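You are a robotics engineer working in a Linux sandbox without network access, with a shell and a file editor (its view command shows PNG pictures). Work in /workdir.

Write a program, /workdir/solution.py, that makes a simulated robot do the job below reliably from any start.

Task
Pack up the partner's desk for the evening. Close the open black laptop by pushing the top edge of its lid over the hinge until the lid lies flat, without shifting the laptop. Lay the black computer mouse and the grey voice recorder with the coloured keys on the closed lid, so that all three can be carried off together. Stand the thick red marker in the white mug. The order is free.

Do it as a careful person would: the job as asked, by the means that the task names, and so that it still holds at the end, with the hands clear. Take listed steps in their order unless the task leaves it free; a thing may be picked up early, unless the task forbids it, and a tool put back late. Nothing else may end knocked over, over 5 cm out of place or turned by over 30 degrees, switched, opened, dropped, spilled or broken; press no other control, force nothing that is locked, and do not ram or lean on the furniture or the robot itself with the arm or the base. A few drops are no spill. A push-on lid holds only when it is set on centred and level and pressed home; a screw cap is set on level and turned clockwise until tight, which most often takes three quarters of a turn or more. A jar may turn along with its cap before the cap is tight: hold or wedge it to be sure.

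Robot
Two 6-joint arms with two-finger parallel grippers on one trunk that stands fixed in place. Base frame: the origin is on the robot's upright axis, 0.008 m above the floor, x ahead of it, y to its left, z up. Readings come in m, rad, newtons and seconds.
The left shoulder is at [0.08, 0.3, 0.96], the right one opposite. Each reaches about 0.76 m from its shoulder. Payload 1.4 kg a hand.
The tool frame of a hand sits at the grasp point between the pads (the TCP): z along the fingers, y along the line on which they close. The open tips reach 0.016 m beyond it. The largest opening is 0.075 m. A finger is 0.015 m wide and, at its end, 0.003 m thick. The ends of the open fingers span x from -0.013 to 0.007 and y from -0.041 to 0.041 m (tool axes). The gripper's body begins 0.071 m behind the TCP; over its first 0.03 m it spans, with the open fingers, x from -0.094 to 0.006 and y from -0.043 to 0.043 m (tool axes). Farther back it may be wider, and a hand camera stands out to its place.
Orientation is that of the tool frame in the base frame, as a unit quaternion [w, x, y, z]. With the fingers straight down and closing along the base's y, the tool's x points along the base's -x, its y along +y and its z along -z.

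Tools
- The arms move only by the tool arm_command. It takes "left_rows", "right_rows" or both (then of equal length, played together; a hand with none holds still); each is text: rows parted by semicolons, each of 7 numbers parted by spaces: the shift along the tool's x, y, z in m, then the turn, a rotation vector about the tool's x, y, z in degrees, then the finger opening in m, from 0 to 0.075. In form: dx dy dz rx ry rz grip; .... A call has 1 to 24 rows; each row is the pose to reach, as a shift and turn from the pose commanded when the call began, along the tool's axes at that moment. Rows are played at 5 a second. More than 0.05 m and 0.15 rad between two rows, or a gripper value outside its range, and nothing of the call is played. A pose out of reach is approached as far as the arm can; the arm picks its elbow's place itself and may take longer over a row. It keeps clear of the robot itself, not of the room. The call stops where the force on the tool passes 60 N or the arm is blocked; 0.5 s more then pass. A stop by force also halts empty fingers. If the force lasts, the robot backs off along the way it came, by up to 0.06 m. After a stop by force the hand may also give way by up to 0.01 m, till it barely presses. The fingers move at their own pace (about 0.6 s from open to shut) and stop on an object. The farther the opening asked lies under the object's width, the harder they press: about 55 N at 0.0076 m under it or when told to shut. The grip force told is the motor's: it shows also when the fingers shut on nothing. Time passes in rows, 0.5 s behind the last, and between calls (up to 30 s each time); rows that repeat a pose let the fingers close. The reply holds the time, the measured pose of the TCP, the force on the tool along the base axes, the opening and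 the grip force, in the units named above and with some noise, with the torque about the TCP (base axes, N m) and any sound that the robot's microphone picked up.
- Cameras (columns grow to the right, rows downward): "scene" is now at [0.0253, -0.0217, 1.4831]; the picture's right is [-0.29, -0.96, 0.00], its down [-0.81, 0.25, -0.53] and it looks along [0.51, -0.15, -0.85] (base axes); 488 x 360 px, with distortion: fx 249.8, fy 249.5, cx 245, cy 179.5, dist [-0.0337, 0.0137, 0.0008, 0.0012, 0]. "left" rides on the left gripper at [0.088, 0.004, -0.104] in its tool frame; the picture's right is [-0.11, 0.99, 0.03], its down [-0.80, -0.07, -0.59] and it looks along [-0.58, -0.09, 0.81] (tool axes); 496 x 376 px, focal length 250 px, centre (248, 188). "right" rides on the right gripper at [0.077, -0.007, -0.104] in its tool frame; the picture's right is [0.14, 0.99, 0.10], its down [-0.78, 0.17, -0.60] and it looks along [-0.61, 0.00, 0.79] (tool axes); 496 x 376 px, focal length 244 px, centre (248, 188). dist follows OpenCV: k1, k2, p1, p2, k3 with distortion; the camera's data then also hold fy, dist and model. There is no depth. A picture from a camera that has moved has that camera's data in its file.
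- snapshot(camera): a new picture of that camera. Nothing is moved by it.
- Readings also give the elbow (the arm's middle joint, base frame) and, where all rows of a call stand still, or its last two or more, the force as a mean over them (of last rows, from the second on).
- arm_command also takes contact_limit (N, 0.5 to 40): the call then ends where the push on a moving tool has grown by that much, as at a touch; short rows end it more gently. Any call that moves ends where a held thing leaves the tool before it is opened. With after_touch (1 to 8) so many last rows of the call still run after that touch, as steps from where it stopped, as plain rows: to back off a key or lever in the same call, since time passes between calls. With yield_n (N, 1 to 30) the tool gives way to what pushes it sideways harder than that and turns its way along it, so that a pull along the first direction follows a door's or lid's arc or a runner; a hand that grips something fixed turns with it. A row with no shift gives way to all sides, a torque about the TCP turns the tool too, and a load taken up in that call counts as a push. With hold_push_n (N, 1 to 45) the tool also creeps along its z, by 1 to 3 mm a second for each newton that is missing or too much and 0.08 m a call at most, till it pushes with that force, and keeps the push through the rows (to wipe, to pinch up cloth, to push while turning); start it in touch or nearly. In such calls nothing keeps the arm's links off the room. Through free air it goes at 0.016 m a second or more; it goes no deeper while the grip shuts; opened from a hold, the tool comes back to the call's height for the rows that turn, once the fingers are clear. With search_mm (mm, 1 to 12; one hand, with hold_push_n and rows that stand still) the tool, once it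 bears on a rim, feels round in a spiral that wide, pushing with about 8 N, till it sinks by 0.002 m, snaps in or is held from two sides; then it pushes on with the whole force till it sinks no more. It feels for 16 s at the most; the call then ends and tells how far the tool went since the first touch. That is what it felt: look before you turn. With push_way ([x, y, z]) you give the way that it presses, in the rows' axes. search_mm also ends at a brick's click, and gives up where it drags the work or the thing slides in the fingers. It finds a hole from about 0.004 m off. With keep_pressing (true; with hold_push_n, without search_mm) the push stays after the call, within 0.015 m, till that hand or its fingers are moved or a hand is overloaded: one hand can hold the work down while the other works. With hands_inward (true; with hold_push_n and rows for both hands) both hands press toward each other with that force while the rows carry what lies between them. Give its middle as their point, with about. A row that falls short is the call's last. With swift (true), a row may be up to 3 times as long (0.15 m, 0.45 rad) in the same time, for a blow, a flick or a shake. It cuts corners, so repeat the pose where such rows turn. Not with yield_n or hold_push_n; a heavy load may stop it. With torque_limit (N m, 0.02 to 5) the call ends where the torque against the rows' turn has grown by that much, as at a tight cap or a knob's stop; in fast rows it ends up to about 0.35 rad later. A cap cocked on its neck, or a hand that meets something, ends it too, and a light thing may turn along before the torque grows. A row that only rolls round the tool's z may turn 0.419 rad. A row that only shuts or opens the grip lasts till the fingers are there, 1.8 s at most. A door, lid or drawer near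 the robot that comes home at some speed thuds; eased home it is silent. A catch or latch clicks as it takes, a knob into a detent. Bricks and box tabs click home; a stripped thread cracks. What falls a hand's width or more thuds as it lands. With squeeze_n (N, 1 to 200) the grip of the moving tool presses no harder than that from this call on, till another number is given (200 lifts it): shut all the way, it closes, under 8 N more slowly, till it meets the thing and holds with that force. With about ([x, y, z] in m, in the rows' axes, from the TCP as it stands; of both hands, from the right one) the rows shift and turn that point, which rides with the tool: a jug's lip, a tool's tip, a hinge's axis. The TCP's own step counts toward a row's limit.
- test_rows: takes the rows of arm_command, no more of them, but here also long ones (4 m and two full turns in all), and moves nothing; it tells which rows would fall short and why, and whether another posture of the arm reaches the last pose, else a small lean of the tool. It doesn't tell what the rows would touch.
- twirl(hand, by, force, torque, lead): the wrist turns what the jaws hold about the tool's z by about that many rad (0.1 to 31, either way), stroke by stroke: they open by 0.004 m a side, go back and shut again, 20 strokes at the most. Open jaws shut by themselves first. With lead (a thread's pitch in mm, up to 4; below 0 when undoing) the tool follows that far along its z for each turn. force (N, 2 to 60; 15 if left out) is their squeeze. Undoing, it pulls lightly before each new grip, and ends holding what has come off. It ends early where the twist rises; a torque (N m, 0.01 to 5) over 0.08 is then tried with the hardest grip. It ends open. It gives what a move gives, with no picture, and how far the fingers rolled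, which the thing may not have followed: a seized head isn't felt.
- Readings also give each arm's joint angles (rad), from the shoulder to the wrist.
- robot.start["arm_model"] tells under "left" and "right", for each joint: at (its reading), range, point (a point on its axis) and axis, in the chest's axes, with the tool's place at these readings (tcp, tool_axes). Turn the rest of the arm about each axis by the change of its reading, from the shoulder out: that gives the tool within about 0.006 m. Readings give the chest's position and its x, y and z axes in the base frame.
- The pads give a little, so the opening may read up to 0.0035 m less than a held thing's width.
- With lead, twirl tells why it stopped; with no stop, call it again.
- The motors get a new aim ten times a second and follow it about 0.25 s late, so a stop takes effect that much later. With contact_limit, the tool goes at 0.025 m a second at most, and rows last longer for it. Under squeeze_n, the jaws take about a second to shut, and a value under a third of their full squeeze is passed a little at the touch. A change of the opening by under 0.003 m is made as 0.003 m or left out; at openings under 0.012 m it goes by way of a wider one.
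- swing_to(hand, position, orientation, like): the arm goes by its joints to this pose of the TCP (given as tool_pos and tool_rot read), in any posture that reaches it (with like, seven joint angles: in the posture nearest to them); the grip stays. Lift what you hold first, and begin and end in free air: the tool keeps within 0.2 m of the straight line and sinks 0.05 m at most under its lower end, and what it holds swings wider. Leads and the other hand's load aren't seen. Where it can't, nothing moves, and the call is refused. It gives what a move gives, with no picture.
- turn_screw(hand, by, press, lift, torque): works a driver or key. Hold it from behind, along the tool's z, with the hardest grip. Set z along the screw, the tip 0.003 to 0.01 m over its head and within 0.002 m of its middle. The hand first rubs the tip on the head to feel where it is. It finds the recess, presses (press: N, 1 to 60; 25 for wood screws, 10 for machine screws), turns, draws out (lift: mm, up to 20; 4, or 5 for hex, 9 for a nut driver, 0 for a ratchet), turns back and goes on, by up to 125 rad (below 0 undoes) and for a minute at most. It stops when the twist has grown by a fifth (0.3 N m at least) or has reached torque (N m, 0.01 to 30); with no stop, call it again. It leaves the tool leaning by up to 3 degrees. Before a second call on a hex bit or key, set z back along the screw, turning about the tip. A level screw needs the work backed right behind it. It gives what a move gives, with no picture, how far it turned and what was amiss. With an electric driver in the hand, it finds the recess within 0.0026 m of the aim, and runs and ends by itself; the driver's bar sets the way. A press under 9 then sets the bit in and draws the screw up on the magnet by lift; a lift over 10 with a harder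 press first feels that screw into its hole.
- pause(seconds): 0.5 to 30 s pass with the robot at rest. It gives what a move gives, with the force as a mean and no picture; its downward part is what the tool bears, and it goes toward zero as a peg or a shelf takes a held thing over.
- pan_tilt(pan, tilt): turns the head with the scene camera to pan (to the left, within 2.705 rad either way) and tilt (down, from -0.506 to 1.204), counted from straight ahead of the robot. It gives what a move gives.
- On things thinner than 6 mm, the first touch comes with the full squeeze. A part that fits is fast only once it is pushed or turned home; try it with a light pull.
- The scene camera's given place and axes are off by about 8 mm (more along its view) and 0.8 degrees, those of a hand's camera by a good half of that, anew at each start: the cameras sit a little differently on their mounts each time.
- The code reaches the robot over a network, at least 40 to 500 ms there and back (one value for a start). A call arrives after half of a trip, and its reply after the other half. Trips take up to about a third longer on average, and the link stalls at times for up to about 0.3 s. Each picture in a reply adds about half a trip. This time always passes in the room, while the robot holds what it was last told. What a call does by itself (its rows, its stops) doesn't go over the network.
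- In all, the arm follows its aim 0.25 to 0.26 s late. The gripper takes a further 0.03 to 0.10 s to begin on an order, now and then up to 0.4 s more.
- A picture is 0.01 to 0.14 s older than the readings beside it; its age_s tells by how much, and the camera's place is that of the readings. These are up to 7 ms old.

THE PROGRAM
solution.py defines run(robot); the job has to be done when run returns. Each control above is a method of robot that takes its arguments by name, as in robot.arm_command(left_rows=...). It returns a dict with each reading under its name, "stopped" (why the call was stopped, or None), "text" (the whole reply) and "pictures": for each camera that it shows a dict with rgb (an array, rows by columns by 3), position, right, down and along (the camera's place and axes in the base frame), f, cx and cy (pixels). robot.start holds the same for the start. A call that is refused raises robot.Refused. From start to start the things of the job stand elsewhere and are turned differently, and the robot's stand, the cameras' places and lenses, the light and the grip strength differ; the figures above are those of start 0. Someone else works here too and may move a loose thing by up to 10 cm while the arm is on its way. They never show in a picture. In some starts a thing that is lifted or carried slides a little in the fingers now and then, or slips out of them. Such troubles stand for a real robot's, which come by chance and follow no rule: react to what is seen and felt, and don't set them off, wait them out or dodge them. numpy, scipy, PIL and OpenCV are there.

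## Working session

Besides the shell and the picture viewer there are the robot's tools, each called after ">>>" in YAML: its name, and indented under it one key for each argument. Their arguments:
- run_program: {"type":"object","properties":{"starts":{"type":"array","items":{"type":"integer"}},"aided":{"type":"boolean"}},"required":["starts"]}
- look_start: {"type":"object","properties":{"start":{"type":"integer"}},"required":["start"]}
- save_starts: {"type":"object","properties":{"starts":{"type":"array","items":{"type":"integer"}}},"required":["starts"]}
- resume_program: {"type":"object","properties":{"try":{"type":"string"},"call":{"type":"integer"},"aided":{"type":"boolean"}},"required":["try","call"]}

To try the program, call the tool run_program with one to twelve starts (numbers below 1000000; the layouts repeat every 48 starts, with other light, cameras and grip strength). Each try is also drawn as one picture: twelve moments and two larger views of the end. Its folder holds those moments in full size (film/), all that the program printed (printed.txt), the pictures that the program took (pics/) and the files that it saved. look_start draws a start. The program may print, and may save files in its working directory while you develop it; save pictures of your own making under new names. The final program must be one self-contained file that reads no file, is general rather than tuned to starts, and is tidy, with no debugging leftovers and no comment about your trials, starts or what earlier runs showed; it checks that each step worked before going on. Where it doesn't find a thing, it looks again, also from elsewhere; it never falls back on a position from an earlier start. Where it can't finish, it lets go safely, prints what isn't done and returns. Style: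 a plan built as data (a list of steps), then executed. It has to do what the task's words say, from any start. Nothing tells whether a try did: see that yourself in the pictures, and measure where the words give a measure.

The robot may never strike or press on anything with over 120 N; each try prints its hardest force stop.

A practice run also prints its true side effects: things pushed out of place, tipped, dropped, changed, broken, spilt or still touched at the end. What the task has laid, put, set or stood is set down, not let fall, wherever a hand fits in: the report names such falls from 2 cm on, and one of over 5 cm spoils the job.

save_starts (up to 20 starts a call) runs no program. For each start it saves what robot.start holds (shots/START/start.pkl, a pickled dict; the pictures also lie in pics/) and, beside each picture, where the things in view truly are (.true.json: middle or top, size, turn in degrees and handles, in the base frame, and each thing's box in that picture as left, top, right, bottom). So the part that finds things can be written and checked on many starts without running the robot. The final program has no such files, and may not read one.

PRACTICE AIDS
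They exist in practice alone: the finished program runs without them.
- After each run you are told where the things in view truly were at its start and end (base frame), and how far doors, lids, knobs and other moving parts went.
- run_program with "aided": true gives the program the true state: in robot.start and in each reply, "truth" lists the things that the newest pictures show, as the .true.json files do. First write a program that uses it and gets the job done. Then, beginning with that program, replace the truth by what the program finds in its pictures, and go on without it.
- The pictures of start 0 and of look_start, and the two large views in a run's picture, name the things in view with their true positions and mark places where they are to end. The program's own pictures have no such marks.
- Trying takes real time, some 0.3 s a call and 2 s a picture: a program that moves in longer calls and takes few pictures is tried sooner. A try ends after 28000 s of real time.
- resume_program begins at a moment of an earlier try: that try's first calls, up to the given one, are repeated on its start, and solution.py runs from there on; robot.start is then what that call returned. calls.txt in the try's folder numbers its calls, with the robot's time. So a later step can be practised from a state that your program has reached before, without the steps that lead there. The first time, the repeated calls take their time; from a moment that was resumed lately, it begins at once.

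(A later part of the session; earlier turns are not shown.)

```bash
cd /workdir/dev; sed -n 1,420p parts/60_steps.py
```

```text
# ---------------------------------------------------------------- the steps


class Job:
    """The acts that the steps are made of, and the checks of their outcome."""

    def __init__(self, robot):
        self.arms = [Arm(robot, "left"), Arm(robot, "right")]
        self.arms[0].other, self.arms[1].other = self.arms[::-1]
        self.world = World()
        self.eyes = Eyes(robot, self.world)
        self.troubles = (Setback, robot.Refused, ValueError)
        self.desk_heights, self.before_pushes = [], []
        self.presses, self.searches = 0, 0
        self.firm_push = 12.0
        self.held, self.missed = None, None
        self.by_top = True

    def attempt(self, act, *args):
        """Carries out an act and tells whether it went without trouble."""
        try:
            act(*args)
        except self.troubles as trouble:
            print("Setback:", trouble)
            return False
        return True

    def carry_out(self, step):
        for _ in range(step.tries):
            if step.check(self, *step.args) or step.needs and not step.needs(self):
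                return
            DEBUG('STEP', step.words)
            self.attempt(step.act, self, *step.args)
            self.attempt(self.let_go)
            self.attempt(self.look_round)

    def move(self, arm, posture):
        if self.held and self.held[0].arm is arm:
            grasp, thing = self.held
            arm.follow(route(self.world, arm, posture, grasp.load(thing), [thing.name]), pace=0.025)
        else:
            arm.follow(route(self.world, arm, posture))

    def travel(self, arm, pos, rot):
        self.move(arm, arm.within_reach(pos, rot))

    def park(self, arm):
        if np.abs(arm.aim - arm.rest).max() > 0.1 and not self.attempt(self.move, arm, arm.rest):
            arm.relax()
            arm.glide(0.02 * UP + way_out(self.world, arm))
            arm.glide(0.12 * UP)
            self.move(arm, arm.rest)

    def look_round(self):
        for arm in sorted(self.arms, key=lambda arm: -arm.pos[2]):
            self.attempt(self.park, arm)
        self.eyes.survey()

    def take_over(self):
        for arm in self.arms:
            arm.anchor()

    def sees_laptop(self):
        return self.world.laptop is not None

    def touch_desk(self, arm):
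        """Feels the desk's height, and shows the fingertips to the cameras to learn how these sit on their mounts."""
        touch = plan_touch(self.world, arm, self.eyes.head)
        if not touch:
            return
        pos, rot = touch
        arm.grip = 0.0
        self.travel(arm, pos + 0.06 * UP, rot)
        arm.settle(pos + 0.035 * UP, rot, 0.004)
        self.eyes.calibrate(arm.side, arm)
        if arm.sink(pos) > -0.035:
            self.desk_heights.append(carry(finger_points(0.0), arm.pos, arm.rot)[:, 2].min())
            DEBUG('desk', self.desk_heights[-1], TRUTH.get('mug', {}).get('foot_top_z'))
        self.eyes.calibrate("scene", arm)
        arm.glide(0.06 * UP)
        self.park(arm)

    def feel_desk(self):
        for arm in self.arms:
            self.attempt(self.touch_desk, arm)
        self.world.desk = np.mean(self.desk_heights) if self.desk_heights else self.world.desk - 0.01

    def knows_desk(self):
        return bool(self.desk_heights)

    def hold_base(self, hold, push):
        """Presses the base down, and back against the level push on the lid."""
        down = min(8 + 1.5 * push, hold.force)
        hold.arm.bear(hold.posture, -down * UP - min(0.6 * push, hold.grip * down) * heading(self.world.laptop.yaw))
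        if np.linalg.norm((hold.arm.pos - hold.arm.kin.pose(hold.posture)[0])[:2]) > 0.03:
            raise Setback("the hand on the laptop's base has slid")
        DEBUG('   held', np.round((hold.arm.pos - hold.arm.kin.pose(hold.posture)[0]) * 1000), np.round(hold.arm.push, 1))

    def leave_base(self, hold):
        arm = hold.arm
        arm.relax()
        arm.glide(0.03 * UP)
        arm.glide(way_out(self.world, arm))
        self.move(arm, arm.rest)

    def push_lid(self, push):
        """Takes the edge along its arc with just the force that it needs, to the arc's end or until it stands."""
        arm, hold, laptop = push.arm, push.hold, self.world.laptop
        track, rots = arm.kin.pose(push.path)
        free = unit(arm.kin.pose(push.behind)[0] - track[0])
        arm.bear(push.path[0], -3 * free, pace=0.012)
        miss = np.clip(dot(arm.pos - track[0], free), -0.02, 0.035) * free[2]
        track += np.outer(np.clip(1 + (push.arc - laptop.angle) / 1.3, 0, 1), miss * UP)
        track -= np.outer(looseness(push.arc, hold), 0.018 * UP)
        DEBUG('miss', miss)
        at, lead, need, met, stalls = 0, 0, 0.0, 0.0, 0
        for _ in range(70):
            goal, home = min(at + lead, len(track) - 1), push.arc[at] < 12 * DEG
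            axes = laptop.lid_axes(push.arc[goal])
            astray = (arm.pos - track[at]) @ axes * [1, 1, 0]
            lean = push.leans[goal] * np.interp(astray[0], [-0.022, -0.012], [0, 1])
            inward = np.maximum((need + 2.5) * np.tan([0.9 * lean, lean]), 25 * (lean - 38 * DEG))
            if np.linalg.norm(astray) > 0.055:
                raise Setback("the fingers slipped off the lid")
            back_on_track = axes.T @ arm.stiffness @ axes @ (np.clip(astray, -0.006, 0.006) - astray)
            force = axes @ (np.clip(back_on_track, -6, 6) * [1, 1, 0] - [inward[0], 0.0, need + 2.5])
            ahead = dot(force, heading(laptop.yaw))
            if hold and abs(ahead - met) > 3:
                met = ahead
                self.hold_base(hold, met)
            before = arm.pos
            arm.bear(arm.within_reach(before + track[goal] - track[at], rots[goal]), force,
                     (inward[0] - inward[1]) * axes[:, 0], pace=0.006 if home else 0.02)
            stalls = stalls + 1 if dot(before - arm.pos, axes[:, 2]) < 0.0025 else 0
            given = -dot(arm.push, axes[:, 2])
            need = max(given, need + 2.0 if stalls else 0.0)
            if not stalls:
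                self.firm_push = max(self.firm_push, given + 3)
            if not home and need > max(given + 6, 16):
                way = unit(force - (inward[1] - inward[0]) * axes[:, 0])
                if dot(self.push_harder(arm, way, 8), -axes[:, 2]) < 0.005:
                    raise Setback("the lid does not give")
                need, stalls = 12.0, 0
            reached = np.linalg.norm(track - arm.pos, axis=1).argmin()
            at, lead = reached, int(np.clip(reached - at - 1, 1, 4))
            laptop.angle = push.arc[at]
            DEBUG('   lid', round(push.arc[at] / DEG), np.round(astray[:2] * 1000), np.round(arm.push @ axes), stalls, TRUTH.get('partner laptop lid', {}).get('now'))
            if home and stalls >= 3 and need > min(self.firm_push + 8 * self.presses, 32):
                self.presses += 1
                if need > given + 4:
                    self.push_harder(arm, -UP, 1 + int((need - given) / 4))
                return
            if hold and at >= len(track) - 3 or need > 38:
                return

    @staticmethod
    def push_harder(arm, way, rounds):
        """Pushes a stiff lid under the robot's force control, harder in each round; gives the tool's shift."""
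        start = arm.pos
        try:
            for force in np.minimum(dot(arm.push, way) + 4 * np.arange(1, rounds + 1), 44.0):
                arm.press(force * way)
                DEBUG('   harder', round(force), np.round((arm.pos - start) * 1000), arm.reply[arm.side + '_force'], TRUTH.get('partner laptop lid', {}).get('now'))
                if np.linalg.norm(arm.pos - start) > 0.05:
                    break
        finally:
            arm.anchor()
        return arm.pos - start

    def leave_lid(self, push):
        arm, hold = push.arm, push.hold
        arm.relax()
        arm.glide(0.03 * unit(UP + self.world.laptop.lid_axes(self.world.laptop.angle)[:, 2]))
        arm.glide(0.04 * UP)
        self.move(arm, arm.rest)
        if hold:
            self.leave_base(hold)

    def shut_lid(self):
        """Pushes the lid on; with the base held while there is room for that, and more warily after a poor push."""
        self.before_pushes.append(replace(self.world.laptop))
        poor_pushes = np.sum(np.diff([laptop.angle for laptop in self.before_pushes]) > -15 * DEG)
        push = plan_shutting(self.world, self.arms, min(poor_pushes, 2))
        arm, hold = push.arm, push.hold
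        DEBUG('plan', arm.side, push.opening, push.cost, hold and np.round([hold.force, hold.until / DEG, hold.grip], 2))
        arm.set_grip(push.opening)
        self.move(arm, push.above)
        try:
            if hold:
                pos, rot = hold.arm.kin.pose(hold.posture)
                hold.arm.grip = 0.0
                self.travel(hold.arm, pos + 0.03 * UP, rot)
                hold.arm.settle(pos + 0.025 * UP, rot, 0.004)
                hold.arm.glide(-0.025 * UP)
                self.hold_base(hold, 0.0)
            arm.follow([push.behind], pace=0.02)
            self.push_lid(push)
        finally:
            self.leave_lid(push)

    def is_shut(self):
        return self.world.laptop is not None and self.world.laptop.angle < min(self.presses, 4) * 2 * DEG

    def is_unshifted(self):
        return all(np.linalg.norm(self.world.laptop.foot - laptop.foot) < 0.025 for laptop in self.before_pushes)

    def find(self, name):
        """A thing as it was seen just now; if the head missed it, the hands' cameras look for it from elsewhere."""
        things = self.world.things
        near = [things[name]] if name in things else list(things.values()) or [self.world.laptop]
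        for arm in self.arms:
            if name in self.world.unseen:
                spiral = 0.06 * np.sqrt(self.searches) * heading(2.4 * self.searches)
                self.searches += 1
                arm.grip = 0.0
                self.move(arm, plan_lookout(self.world, arm, np.mean([thing.foot for thing in near], axis=0) + spiral))
                self.eyes.search(arm, name)
                self.park(arm)
        if name in self.world.unseen:
            raise Setback(f"the {name} is not to be seen")
        self.searches = 0
        return self.world.things[name]

    def line_up(self, grasp, thing):
        """Brings the open hand down before a thing, looking at each stage; gives the thing as last seen.

        A thing that was missed before and yet has stayed where it was may look fainter, and farther off at first.
        """
        arm, expected, seen = grasp.arm, thing, thing
        stages, least = [(0.05, 0.04), (0.025, 0.018), (0.012, 0.018)], 0.14
        if self.world.vain_directions(thing):
            stages, least = [(0.05, 0.08)] + stages, 0.08
        arm.set_grip(OPENINGS[thing.name])
        for height, leeway in stages:
            lift = height + (0.015 if grasp.on_top else thing.size[2])
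            pos, rot = grasp.on(seen)
            pos = pos + vantage(self.world, grasp, thing, lift)
            if seen is thing:
                self.travel(arm, pos, rot)
            arm.settle(pos, rot, 0.003)
            before, seen = seen, self.eyes.inspect(arm, expected, least)
            miss = np.linalg.norm(seen.foot - before.foot)
            if miss > leeway:
                raise Setback(f"the {thing.name} is no longer where it was seen")
            if miss > 0.035:
                expected = replace(thing, foot=np.r_[seen.foot[:2], thing.foot[2]])
        return seen

    def choose_grasp(self, thing, planner):
        """The planner's grasp; or a drag, of each kind in turn, for a thing that is out of grasp or was just missed."""
        drags = [partial(plan_drag, on_top=on_top) for on_top in (self.by_top, not self.by_top)]
        if thing.name == self.missed:
            plans = drags + [planner]
        else:
            plans = [planner] if is_handy(self.world, self.arms, thing) else [planner] + drags
        for plan in plans:
            grasp = plan(self.world, self.arms, thing)
            if grasp:
                self.by_top = not grasp.on_top
                DEBUG('grasp', grasp.arm.side, 'tilt %.0f lean %.0f' % (np.degrees(np.arctan2(grasp.rot[0, 2], -grasp.rot[2, 2])), np.degrees(np.arcsin(grasp.rot[1, 2]))), grasp.foot)
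                return grasp
        raise Setback(f"the {thing.name} or a free place for it is out of reach")

    @staticmethod
    def drag(grasp, thing):
        arm, shift = grasp.arm, grasp.foot - thing.foot
        arm.glide(np.linalg.solve(arm.stiffness, -3.0 * UP) if grasp.on_top else 0.012 * UP)
        arm.set_grip(0.0)
        arm.glide(shift + 0.018 * unit(shift), pace=0.008)
        if not grasp.on_top:
            arm.sink(arm.pos)
            arm.set_grip(OPEN)
        arm.rise(hover_height(thing))

    def take(self, thing, planner):
        """Lifts a thing and gives the grasp; gives None if the thing was only drawn nearer."""
        name, grasp = thing.name, self.choose_grasp(thing, planner)
        try:
            seen = self.line_up(grasp, thing)
        except self.troubles:
            self.world.vain_approaches.append((thing.foot, grasp.on(thing)[1][:, 2]))
            raise
        arm, (pos, rot) = grasp.arm, grasp.on(seen)
        if grasp.on_top:
            arm.set_grip(0.0)
        arm.settle(pos + (0.018 if grasp.on_top else thing.size[2] + 0.004) * UP, rot, 0.0015, 3)
        self.missed = None if grasp.drags else name
        height = arm.sink(pos)
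        DEBUG('down', height)
        if height > 0.017 or grasp.on_top and height < -0.6 * thing.size[2]:
            raise Setback(f"the fingers did not come down on the {name} as meant")
        if grasp.drags:
            self.drag(grasp, thing)
            return None
        arm.glide(0.008 * UP)
        self.held = grasp, seen
        arm.set_grip(0.0)
        DEBUG('grip', arm.width, np.round((arm.pos - pos) * 1000, 1))
        if not self.grips(arm, name):
            self.release(OPENINGS[name])
            arm.rise(hover_height(thing))
            raise Setback(f"the fingers did not close on the sides of the {name}")
        self.missed = None
        arm.rise(0.03)
        return grasp

    @staticmethod
    def grips(arm, name):
        return abs(arm.width - SIZES[name][1]) < 0.009

    def check_hold(self):
        grasp, thing = self.held
        if not self.grips(grasp.arm, thing.name):
            raise Setback(f"the {thing.name} has slipped from the fingers")

    def release(self, opening):
        grasp, _ = self.held
        self.held = None
        grasp.arm.set_grip(opening)

    def set_down(self, pos, rot):
        grasp, thing = self.held
        self.travel(grasp.arm, pos + (0.028 + DROOP) * UP, rot)
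        grasp.arm.settle(pos + 0.022 * UP, rot, 0.006, 1)
        self.check_hold()
        grasp.arm.sink(pos)
        DEBUG('set down', (grasp.arm.pos - pos)[2], grasp.arm.width)
        self.release(OPENINGS[thing.name])
        grasp.arm.rise(hover_height(thing))

    def let_go(self):
        """Puts a thing that is still held back where it was taken from, or else on whatever lies below."""
        if self.held and self.grips(self.held[0].arm, self.held[1].name):
            self.attempt(self.set_down, *self.held[0].on(self.held[1]))
        if self.held:
            grasp, thing = self.held
            if self.grips(grasp.arm, thing.name):
                self.attempt(grasp.arm.sink, np.r_[grasp.arm.pos[:2], grasp.on(thing)[0][2]])
            self.release(OPENINGS[thing.name])
            grasp.arm.rise(hover_height(thing))

    def lay_on_lid(self, name):
        """Moves a thing toward the lid; part of the error that the hand found at the thing also holds there."""
        thing = self.find(name)
        grasp = None if self.is_on_lid(name) else self.take(thing, plan_transfer)
        if grasp:
            error = (self.held[1].foot - thing.foot) * (1 - UP)
            self.set_down(*grasp.tool(grasp.foot + 0.6 * error, frame(grasp.yaw)))
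            self.world.things[name] = replace(thing, foot=grasp.foot, yaw=grasp.yaw - grasp.end * np.pi, presumed=True)

    def is_on_lid(self, name):
        thing = self.world.things.get(name)
        if not thing or thing.presumed:
            return False
        return self.world.is_raised(thing) and self.world.laptop.margin(thing.outline()).min() > -0.012

    def aim_marker(self, grasp, marker):
        """Brings the marker near the mug and looks at both; gives the tool's pose for standing it in there."""
        arm, world, radius = grasp.arm, self.world, 0.058
        for _ in range(4):
            mug = world.things["mug"]
            feet, axes, _ = standing_poses(mug, marker)
            costs = standing_costs(world, arm, marker, grasp.pos[None], grasp.rot[None])
            if not np.isfinite(costs).any():
                raise Setback("the mug is out of reach with the marker held this way")
            pos, rot = grasp.tool(feet[costs.argmin()], axes[costs.argmin()])
            near = pos + OVER_MUG + standoff(world, arm, pos + OVER_MUG, rot, self.eyes.head, radius)
            self.travel(arm, near + 0.015 * UP, rot)
            arm.settle(near, rot, 0.004)
            self.check_hold()
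            view = self.eyes.look("scene")
            seen = find_mug(view, world)
            if not seen:
                radius += 0.04
                continue
            world.things["mug"] = seen
            if np.linalg.norm(seen.foot - mug.foot) < 0.015:
                rod = (marker.size * [[0.0, 0.0, 0.5], [-0.47, 0.0, 0.5]] - grasp.pos) @ grasp.rot
                root, tip = carry(rod, arm.pos, arm.rot)
                plain = in_sight(*arm.spheres(arm.angles, arm.width), self.eyes.head, tip) > 0.01
                seen_tip = find_tip(view, "red", root, tip, 0.042) if plain else None
                DEBUG('mug', REPORT(World(things={'mug': seen}, unseen=set())), np.round((near - pos - OVER_MUG) * 1000), 'tip', plain, None if seen_tip is None else np.round((seen_tip - tip) * 1000))
                return pos + seen.foot - mug.foot + (0.0 if seen_tip is None else 0.8 * (tip - seen_tip)), rot
        raise Setback("the mug is no longer where it was seen")

    def stand_marker(self):
        self.find("mug")
        marker = self.find("marker")
        grasp = None if self.is_in_mug() else self.take(marker, plan_marker_grasp)
        if not grasp:
            return
        arm = grasp.arm
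        for _ in range(3):
            pos, rot = self.aim_marker(*self.held)
            arm.glide(pos + OVER_MUG - arm.pos)
            arm.settle(pos + OVER_MUG, rot, 0.003)
            height = arm.sink(pos, 0.03)
            DEBUG('in mug', height, arm.width)
            if height < 0.035:
                self.release(0.035)
                self.world.things["marker"] = replace(upright_marker(self.world.things["mug"]), presumed=True)
                arm.glide(0.06 * unit(UP - rot[:, 2]))
                return
            arm.glide(pos + OVER_MUG + 0.02 * UP - arm.kin.pose(arm.aim)[0])
        raise Setback("the marker did not go into the mug")

    def is_in_mug(self):
        marker = self.world.things.get("marker")
        return bool(marker) and not marker.presumed and marker.size[2] > marker.size[0]


@dataclass
class Step:
    """An act that is tried until its check holds, provided that what it needs is given."""

    words: str
    act: Callable
    check: Callable
```

```bash
cd /workdir/dev; sed -n 420,444p parts/60_steps.py; cat parts/30_world.py; cat parts/20_arm.py
```

```text
    check: Callable
    args: tuple = ()
    needs: Callable = None
    tries: int = 5


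PLAN = [
    Step("find the laptop", Job.take_over, Job.sees_laptop, tries=2),
    Step("feel the desk's height", Job.feel_desk, Job.knows_desk, needs=Job.sees_laptop, tries=2),
    Step("shut the laptop", Job.shut_lid, Job.is_shut, needs=Job.sees_laptop, tries=8),
    Step("lay the voice recorder on the lid", Job.lay_on_lid, Job.is_on_lid, ("recorder",), needs=Job.is_shut),
    Step("lay the mouse on the lid", Job.lay_on_lid, Job.is_on_lid, ("mouse",), needs=Job.is_shut),
    Step("stand the marker in the mug", Job.stand_marker, Job.is_in_mug, needs=Job.sees_laptop),
]


def run(robot):
    """Goes through the plan, then once more for whatever was left or has come undone."""
    job = Job(robot)
    for step in PLAN + PLAN:
        job.carry_out(step)
    undone = [step.words for step in PLAN if not step.check(job, *step.args)]
    if not job.is_unshifted():
        undone.append("keep the laptop from shifting")
    print("Not done: " + "; ".join(undone) if undone else "The desk is packed up.")


# ---------------------------------------------------------------- the things

# A first guess, until the desk has been felt.
USUAL_DESK_HEIGHT = 0.75
# Length, width and height of each kind of thing.
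SIZES = {"mouse": (0.112, 0.063, 0.038), "recorder": (0.14, 0.056, 0.022),
         "marker": (0.138, 0.016, 0.016), "mug": (0.078, 0.078, 0.095)}
CUBE = grid([-1, 1], [-1, 1], [-1, 1])
CIRCLE = heading(np.arange(24) * np.pi / 12)
DOME = np.vstack([np.sign(CIRCLE) * np.abs(CIRCLE) ** 0.8 * width / 2 + level * UP
                  for level, width in ((0.0, 0.85), (0.25, 1.0), (0.55, 0.9), (0.8, 0.65), (1.0, 0.2))])
ROD = np.vstack([CIRCLE[::2, ::-1] * width / 2 + [along, 0.0, 0.5]
                 for along, width in ((-0.5, 0.6), (-0.42, 1.0), (0.42, 1.0), (0.5, 0.6))])
BODY = CUBE * [0.49, 0.48, 0.5] + UP / 2
KEY = CUBE * [0.056, 0.28, 0.09] + 1.09 * UP
# The convex patches of colour by which each thing is known, in shares of its size.
PATCHES = {"mouse": {"dark": DOME}, "marker": {"red": ROD},
           "recorder": {"red": KEY - [0.03, 0.0, 0.0], "blue": KEY - [0.343, 0.0, 0.0]}}


@dataclass
class Solid:
    """A box, widened sideways by a radius."""

    middle: np.ndarray
    rot: np.ndarray
    half: np.ndarray
    radius: float = 0.0

    def distance(self, points):
        x, y, z = np.moveaxis(np.abs((points - self.middle) @ self.rot) - self.half, -1, 0)
        side = np.hypot(np.maximum(x, 0), np.maximum(y, 0)) + np.minimum(np.maximum(x, y), 0) - self.radius
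        return np.hypot(np.maximum(side, 0), np.maximum(z, 0)) + np.minimum(np.maximum(side, z), 0)

    def corners(self, margin=0.0):
        return carry(CUBE * (self.half + self.radius * (1 - UP) + margin), self.middle, self.rot)


TRUNK = Solid(np.array([0.0, 0.0, 0.69]), np.eye(3), np.array([0.165, 0.42, 0.2]))


def clearance(points, radii, solids):
    least = np.ones(points.shape[:-2])
    for solid in solids:
        least = np.minimum(least, (solid.distance(points) - radii).min(axis=-1))
    return least


@dataclass
class Thing:
    """A loose thing: the middle of its underside and the heading of its length (of a mug, its handle).

    Its looks are the patches by which it is fitted to a picture. Its place is presumed until it has been seen there.
    """

    name: str
    foot: np.ndarray
    yaw: float
    size: np.ndarray
    looks: dict = None
    presumed: bool = False

    def solids(self):
        middle, rot = self.foot + UP * self.size[2] / 2, frame(self.yaw)
        if self.name == "mug":
            return [Solid(middle, rot, self.size * UP / 2, self.size[0] / 2),
                    Solid(middle + rot @ [0.055, 0.0, 0.005], rot, np.array([0.015, 0.0, 0.035]), 0.008)]
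        radius = self.size[1] * (0.4 if self.name == "mouse" else 0.1)
        return [Solid(middle, rot, self.size / 2 - [radius, radius, 0.0], radius)]

    def underside(self):
        """Points round the underside, in the thing's own axes."""
        return grid(np.linspace(-0.5, 0.5, 5), [-0.5, 0.5], [0.0]) * self.size

    def outline(self):
        return carry(DOME[24:48] * self.size, self.foot, frame(self.yaw))

    def patches(self):
        return {colour: [carry(shape * self.size, self.foot, frame(self.yaw))] for colour, shape in self.looks.items()}

    def varied(self, change):
        """The thing shifted, turned and grown."""
        return replace(self, foot=self.foot + change[:3], yaw=self.yaw + change[3], size=self.size * (1 + change[4]))


def upright_marker(mug):
    return Thing("marker", mug.foot, mug.yaw, np.array([0.08, 0.08, SIZES["marker"][0]]))


@dataclass
class Laptop:
    """The middle of the laptop's underside, the heading from its hinge to its front, and its lid's angle."""

    foot: np.ndarray
    yaw: float
    angle: float

    DEPTH, WIDTH, BASE, LID, HINGE = 0.245, 0.36, 0.015, 0.008, (-0.12, 0.0, 0.02)
    LENGTH = DEPTH / 2 - HINGE[0]
    SHUT_HEIGHT = HINGE[2] + LID / 2

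    @property
    def hinge(self):
        return self.foot + frame(self.yaw) @ self.HINGE

    @property
    def looks_shut(self):
        return self.angle < 10 * DEG

    def lid_axes(self, angle):
        """Columns: from the hinge to the top edge, along the hinge, and out of the lid's back."""
        return frame(self.yaw) @ turn([0.0, -angle, 0.0])

    def solids(self):
        axes = self.lid_axes(self.angle)
        base, lid = np.array([[self.DEPTH, self.WIDTH, self.BASE], [self.LENGTH, self.WIDTH, self.LID]]) / 2
        return [Solid(self.foot + base * UP, frame(self.yaw), base), Solid(self.hinge + lid[0] * axes[:, 0], axes, lid)]

    def patches(self):
        return {"dark": [solid.corners() for solid in self.solids()]}

    def varied(self, change):
        """The laptop shifted, turned and opened."""
        return Laptop(self.foot + change[:3], self.yaw + change[3], abs(self.angle + change[4]))

    def margin(self, points):
        """How far points lie inside the laptop's outline, seen from above."""
        local = np.abs((points - self.foot) @ frame(self.yaw))
        return np.minimum(self.DEPTH / 2 - local[..., 0], self.WIDTH / 2 - local[..., 1])


@dataclass
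class World:
    """What is known of the desk: its height, the things on it, which were missed last, and where it is bare.

    Vain approaches are the places where a hand failed to line up with a thing, each with the direction of its fingers.
    """

    desk: float = USUAL_DESK_HEIGHT
    laptop: Laptop = None
    things: dict = field(default_factory=dict)
    unseen: set = field(default_factory=lambda: {"laptop", *SIZES})
    bare: np.ndarray = None
    vain_approaches: list = field(default_factory=list)

    def solids(self, *without):
        known = {"laptop": self.laptop, **self.things}
        return [TRUNK] + [solid for name, thing in known.items() if thing and name not in without
                          for solid in thing.solids()]

    def obstacles(self, thing):
        """All solids but the thing and what it lies on."""
        return self.solids(thing.name, *["laptop"] * self.is_raised(thing))

    def vain_directions(self, thing):
        return [direction for foot, direction in self.vain_approaches if np.linalg.norm(foot - thing.foot) < 0.015]

    def is_raised(self, thing):
        return bool(thing.foot[2] > self.desk + Laptop.SHUT_HEIGHT / 2)


# ---------------------------------------------------------------- the arms

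OPEN = 0.075
TIP = np.array([0.0, 0.0, 0.016])
FINGERS_DOWN = np.diag([-1.0, 1.0, -1.0])
FINGER_FRONT = 0.006
# Sections of a finger from its tip to its root: z, the x of its back, its thickness.
FINGER = np.array([[0.016, -0.006, 0.003], [0.0, -0.015, 0.007], [-0.02, -0.032, 0.012],
                   [-0.038, -0.058, 0.02], [-0.052, -0.094, 0.024], [-0.071, -0.094, 0.024]])
# The part of each joint's friction that is taken up in advance when the joint reverses (rad).
SLACK = np.array([0.003, 0.008, 0.008, 0.004, 0.004, 0.004])
# The most that the shoulder's aim may turn before the shoulder follows (rad).
MOST_PLAY = 0.05
# How far a rising tool hangs below its aim (m).
DROOP = 0.016
# The torque with which each joint pulls toward its aim (N m per rad).
STIFFNESS = np.array([80.0, 80.0, 80.0, 10.0, 10.0, 10.0])
# How far the tool may lag behind its aim before the arm counts as blocked (m, rad).
MOST_LAG, MOST_SWING = 0.205, 0.545


def finger_points(opening, sections=FINGER):
    return np.vstack([grid(np.linspace(back, FINGER_FRONT, 2 + int(-back / 0.035)),
                           [-opening / 2 - thickness, opening / 2 + thickness], [z])
                      for z, back, thickness in sections])


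class Arm:
    """One arm: its readings, the pose it was last told to take, its shape and its moves."""

    def __init__(self, robot, side):
        self.robot, self.side, self.reply, self.other = robot, side, robot.start, None
        self.kin = Kinematics(robot.start["arm_model"][side], np.array(robot.start["chest position"]))
        self.aim = self.angles
        self.way = np.zeros(6)
        self.grip = OPEN
        self.lens = self.rot.T @ (robot.start["pictures"][side]["position"] - self.pos)
        self.rest = np.array([0.7 * np.sign(self.kin.base[1]), -1.9, 1.85, 1.35, 0.0, 0.0])

    @property
    def pos(self):
        return np.array(self.reply[self.side + "_tool_pos"])

    @property
    def rot(self):
        return Rotation.from_quat(np.roll(self.reply[self.side + "_tool_rot"], -1)).as_matrix()

    @property
    def width(self):
        return self.reply[self.side + "_width"]

    @property
    def angles(self):
        return self.kin.solve(self.pos, self.rot)[0]

    @property
    def push(self):
        """The force with which the tool pushes, told by how far the joints lag behind their aim."""
        levers = self.kin.levers(self.angles)[0] / (STIFFNESS * SLACK)[:, None]
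        return np.linalg.lstsq(levers, (self.aim - self.angles) / SLACK, rcond=None)[0]

    @property
    def stiffness(self):
        """The force for each metre that the tool is kept from its aim."""
        levers = self.kin.levers(self.angles)[0]
        return np.linalg.inv(levers.T / STIFFNESS @ levers + 0.001 * np.eye(3))

    def spheres(self, angles, opening):
        """Middles and radii of spheres that cover the fingers, hand, camera, wrist and forearm."""
        pos, rot = self.kin.pose(angles)
        _, elbow, knuckle, wrist = np.moveaxis(self.kin.chain(angles), -2, 0)
        motor = np.array([self.kin.wrist_in_tool[0], 0.0, -0.12])
        camera = self.lens + [0.005, 0.0, -0.008]
        across = heading(angles[..., 0] + np.pi / 2)
        crest = wrist - 0.04 * np.cross(across, unit(wrist - knuckle))
        crook = elbow - 0.06 * np.cross(across, unit(knuckle - elbow))
        forearm = [crook + share * (knuckle - crook) for share in (0.25, 0.5, 0.75, 1.0)]
        parts = [(carry(finger_points(opening), pos, rot), 0.0),
                 (carry(grid([-0.09, -0.044, 0.002], [-0.04, 0.0, 0.04], [-0.075, -0.1]), pos, rot), 0.004),
                 (carry(np.linspace(motor, camera, 6)[2:5], pos, rot), 0.005),
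                 (carry(camera[None], pos, rot), 0.016),
                 (carry(motor[None], pos, rot), 0.032),
                 (np.stack([wrist, crest, elbow] + forearm, axis=-2), 0.04)]
        return (np.concatenate([points for points, _ in parts], axis=-2),
                np.concatenate([np.full(points.shape[-2], radius) for points, radius in parts]))

    def solids(self):
        """The hand and forearm as they stand, with a margin."""
        points, radii = self.spheres(self.angles, self.width)
        stout = radii > 0.01
        return [Solid(point, np.eye(3), radius * UP, radius)
                for point, radius in zip([self.pos, *points[stout]], np.r_[0.02, radii[stout]] + 0.02)]

    def most_force(self, angles, ways):
        """The greatest force that the joints can give along each way (last but one axis)."""
        levers, axes = self.kin.levers(angles)
        lags = ways @ np.swapaxes(levers, -1, -2) / STIFFNESS
        shift, swing = np.linalg.norm([lags @ levers, lags @ axes], axis=-1)
        room = np.where(lags > 0, (self.kin.high - angles)[..., None, :], (angles - self.kin.low)[..., None, :])
        to_stop = (np.abs(lags) / np.maximum(room - 0.02, 0.001)).max(axis=-1)
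        return np.minimum(1 / np.max([shift / MOST_LAG, swing / MOST_SWING, to_stop], axis=0), 36.0)

    def strain(self, pos, rot):
        """Angles for tool poses, and a cost that grows toward the ends of the reach and of the joints."""
        angles, spare = self.kin.solve(pos, rot)
        room = np.minimum(angles - self.kin.low, self.kin.high - angles)
        room[..., 4] -= 0.2
        return angles, 2 * shortfall(spare, 0.002, 0.025) + 2 * shortfall(room.min(axis=-1), 0.05, 0.25)

    def within_reach(self, pos, rot):
        """Angles for tool poses, each drawn in toward the shoulder as far as it needs."""
        for _ in range(3):
            angles, spare = self.kin.solve(pos, rot)
            pos = pos - heading(angles[..., 0]) * np.maximum(0.001 - spare, 0)[..., None]
        return np.clip(self.kin.solve(pos, rot)[0], self.kin.low + 0.02, self.kin.high - 0.02)

    def rows(self, postures):
        start, axes = self.kin.pose(self.aim)
        pos, rot = self.kin.pose(postures)
        table = np.column_stack([(pos - start) @ axes, turn_vector(axes.T @ rot) / DEG, np.full(len(pos), self.grip)])
        return "; ".join(" ".join(f"{value:.5f}" for value in row) for row in table)

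    def follow(self, postures, pace=0.04, **options):
        """Moves through the postures, by at most pace metres a row."""
        path = [self.aim]
        for posture in postures:
            pos, rot = self.kin.pose(np.linspace(path[-1], posture, 9))
            shift = 8 * np.linalg.norm(np.diff(pos, axis=0), axis=1).max()
            swing = 8 * np.linalg.norm(turn_vector(np.swapaxes(rot[:-1], 1, 2) @ rot[1:]), axis=1).max()
            count = 1 + int(max(shift / pace, swing / 0.11, np.abs(posture - path[-1]).max() / 0.18))
            path.extend(np.linspace(path[-1], posture, count + 1)[1:])
        for step in np.diff(path, axis=0):
            self.way = np.clip(self.way + step / SLACK, -1, 1)
        for part in np.array_split(path[1:], 1 + (len(path) - 2) // 24):
            self.reply = self.other.reply = self.robot.arm_command(**{self.side + "_rows": self.rows(part)}, **options)
            self.aim = part[-1]
            if self.reply["stopped"]:
                self.aim, self.other.aim = self.angles, self.other.angles
                raise Setback(self.reply["stopped"])
            if "out of reach" in self.reply["text"]:
                self.anchor()
                if np.linalg.norm(self.kin.pose(part[-1])[0] - self.pos) > 0.04:
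                    raise Setback(f"the {self.side} arm did not get to where it was sent")

    def glide(self, shift, pace=0.02):
        """Moves in a straight line."""
        pos, rot = self.kin.pose(self.aim)
        shares = np.linspace(0, 1, 2 + int(np.linalg.norm(shift) / pace))[1:]
        self.follow([self.within_reach(pos + share * shift, rot) for share in shares])

    def rise(self, height):
        """Goes straight up by so much from where the tool is, however far beyond it the aim lay."""
        self.glide((self.pos - self.kin.pose(self.aim)[0] + height + DROOP) * UP)

    def settle(self, pos, rot, tolerance=0.002, rounds=4):
        """Brings the measured pose to a pose nearby, against sag and friction."""
        goal = self.within_reach(pos, rot)
        pos, rot = self.kin.pose(goal)
        for _ in range(rounds):
            if np.linalg.norm(pos - self.pos) < tolerance and np.linalg.norm(turn_vector(rot.T @ self.rot)) < 0.02:
                return
            miss = goal - self.angles
            step = np.where(np.abs(miss) > 0.0015, miss + SLACK * (np.sign(miss) - self.way), 0.0)
            self.follow([self.within_reach(*self.kin.pose(self.aim + step))], pace=0.015)

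    def bear(self, posture, force, extra=0 * UP, pace=0.02):
        """Aims so that the tool pushes at the posture; what the arm cannot give is taken off the extra first."""
        forces = np.vstack([np.linspace(force + extra, force, 10), np.linspace(force, 0 * UP, 50)])
        pos, rot = self.kin.pose(posture + forces @ self.kin.levers(posture)[0].T / STIFFNESS)
        shift, swing = np.linalg.norm([pos - self.pos, turn_vector(self.rot.T @ rot)], axis=-1)
        for aim in self.within_reach(pos, rot)[(shift < MOST_LAG) & (swing < MOST_SWING)][::6]:
            if self.may_aim(aim):
                self.follow([aim], pace)
                return

    def press(self, force):
        """Lets the robot's force control push for a moment; the aim is then unknown until the arm is anchored."""
        way = unit(force) @ self.kin.pose(self.aim)[1]
        self.follow([self.aim] * 8, hold_push_n=float(np.linalg.norm(force)), push_way=way.tolist(), keep_pressing=True)

    def may_aim(self, posture):
        return "fall short" not in self.robot.test_rows(**{self.side + "_rows": self.rows(posture[None])})["text"]

    def relax(self):
        self.follow([self.within_reach(self.pos, self.rot)])

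    def set_grip(self, opening, **options):
        self.grip = opening
        self.follow([self.aim] * 3, **options)

    def anchor(self):
        """Gives the robot a known aim again, from which later rows count."""
        angles = self.within_reach(self.pos, self.rot)
        pos, rot = self.kin.pose(angles)
        try:
            self.reply = self.robot.swing_to(hand=self.side, position=pos.tolist(),
                                             orientation=np.roll(Rotation.from_matrix(rot).as_quat(), 1).tolist(),
                                             like=self.kin.to_readings(angles).tolist())
        except self.robot.Refused:
            pass
        self.aim = angles

    def sink(self, goal, near=0.004):
        """Goes down toward the goal and past it until the tool bears; gives its height over the goal.

        The tool bears where it lags by more than the joints' play; by less, if it is near and has been sinking freely.
        """
        lag, play = 0.0, MOST_PLAY * np.linalg.norm(goal - self.kin.base)
        least = play
        for _ in range(30):
            offset = self.pos - goal
            if lag > np.interp(offset[2] - near, [0.0, 0.012], [least, play]) or offset[2] < -0.035:
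                break
            step = np.clip(offset[2] - near - 0.006, 0.005, 0.012)
            self.glide(-0.6 * (lag < 0.003) * np.clip(offset, -0.008, 0.008) * (1 - UP) - step * UP)
            sunk = offset[2] - (self.pos - goal)[2]
            lag = lag + step - sunk if sunk < 0.55 * step else 0.0
            least = 0.008 if sunk > 0.8 * step else least
            DEBUG('   sink', np.round((self.pos - goal) * 1000, 1), round(lag * 1000))
        return (self.pos - goal)[2]
```

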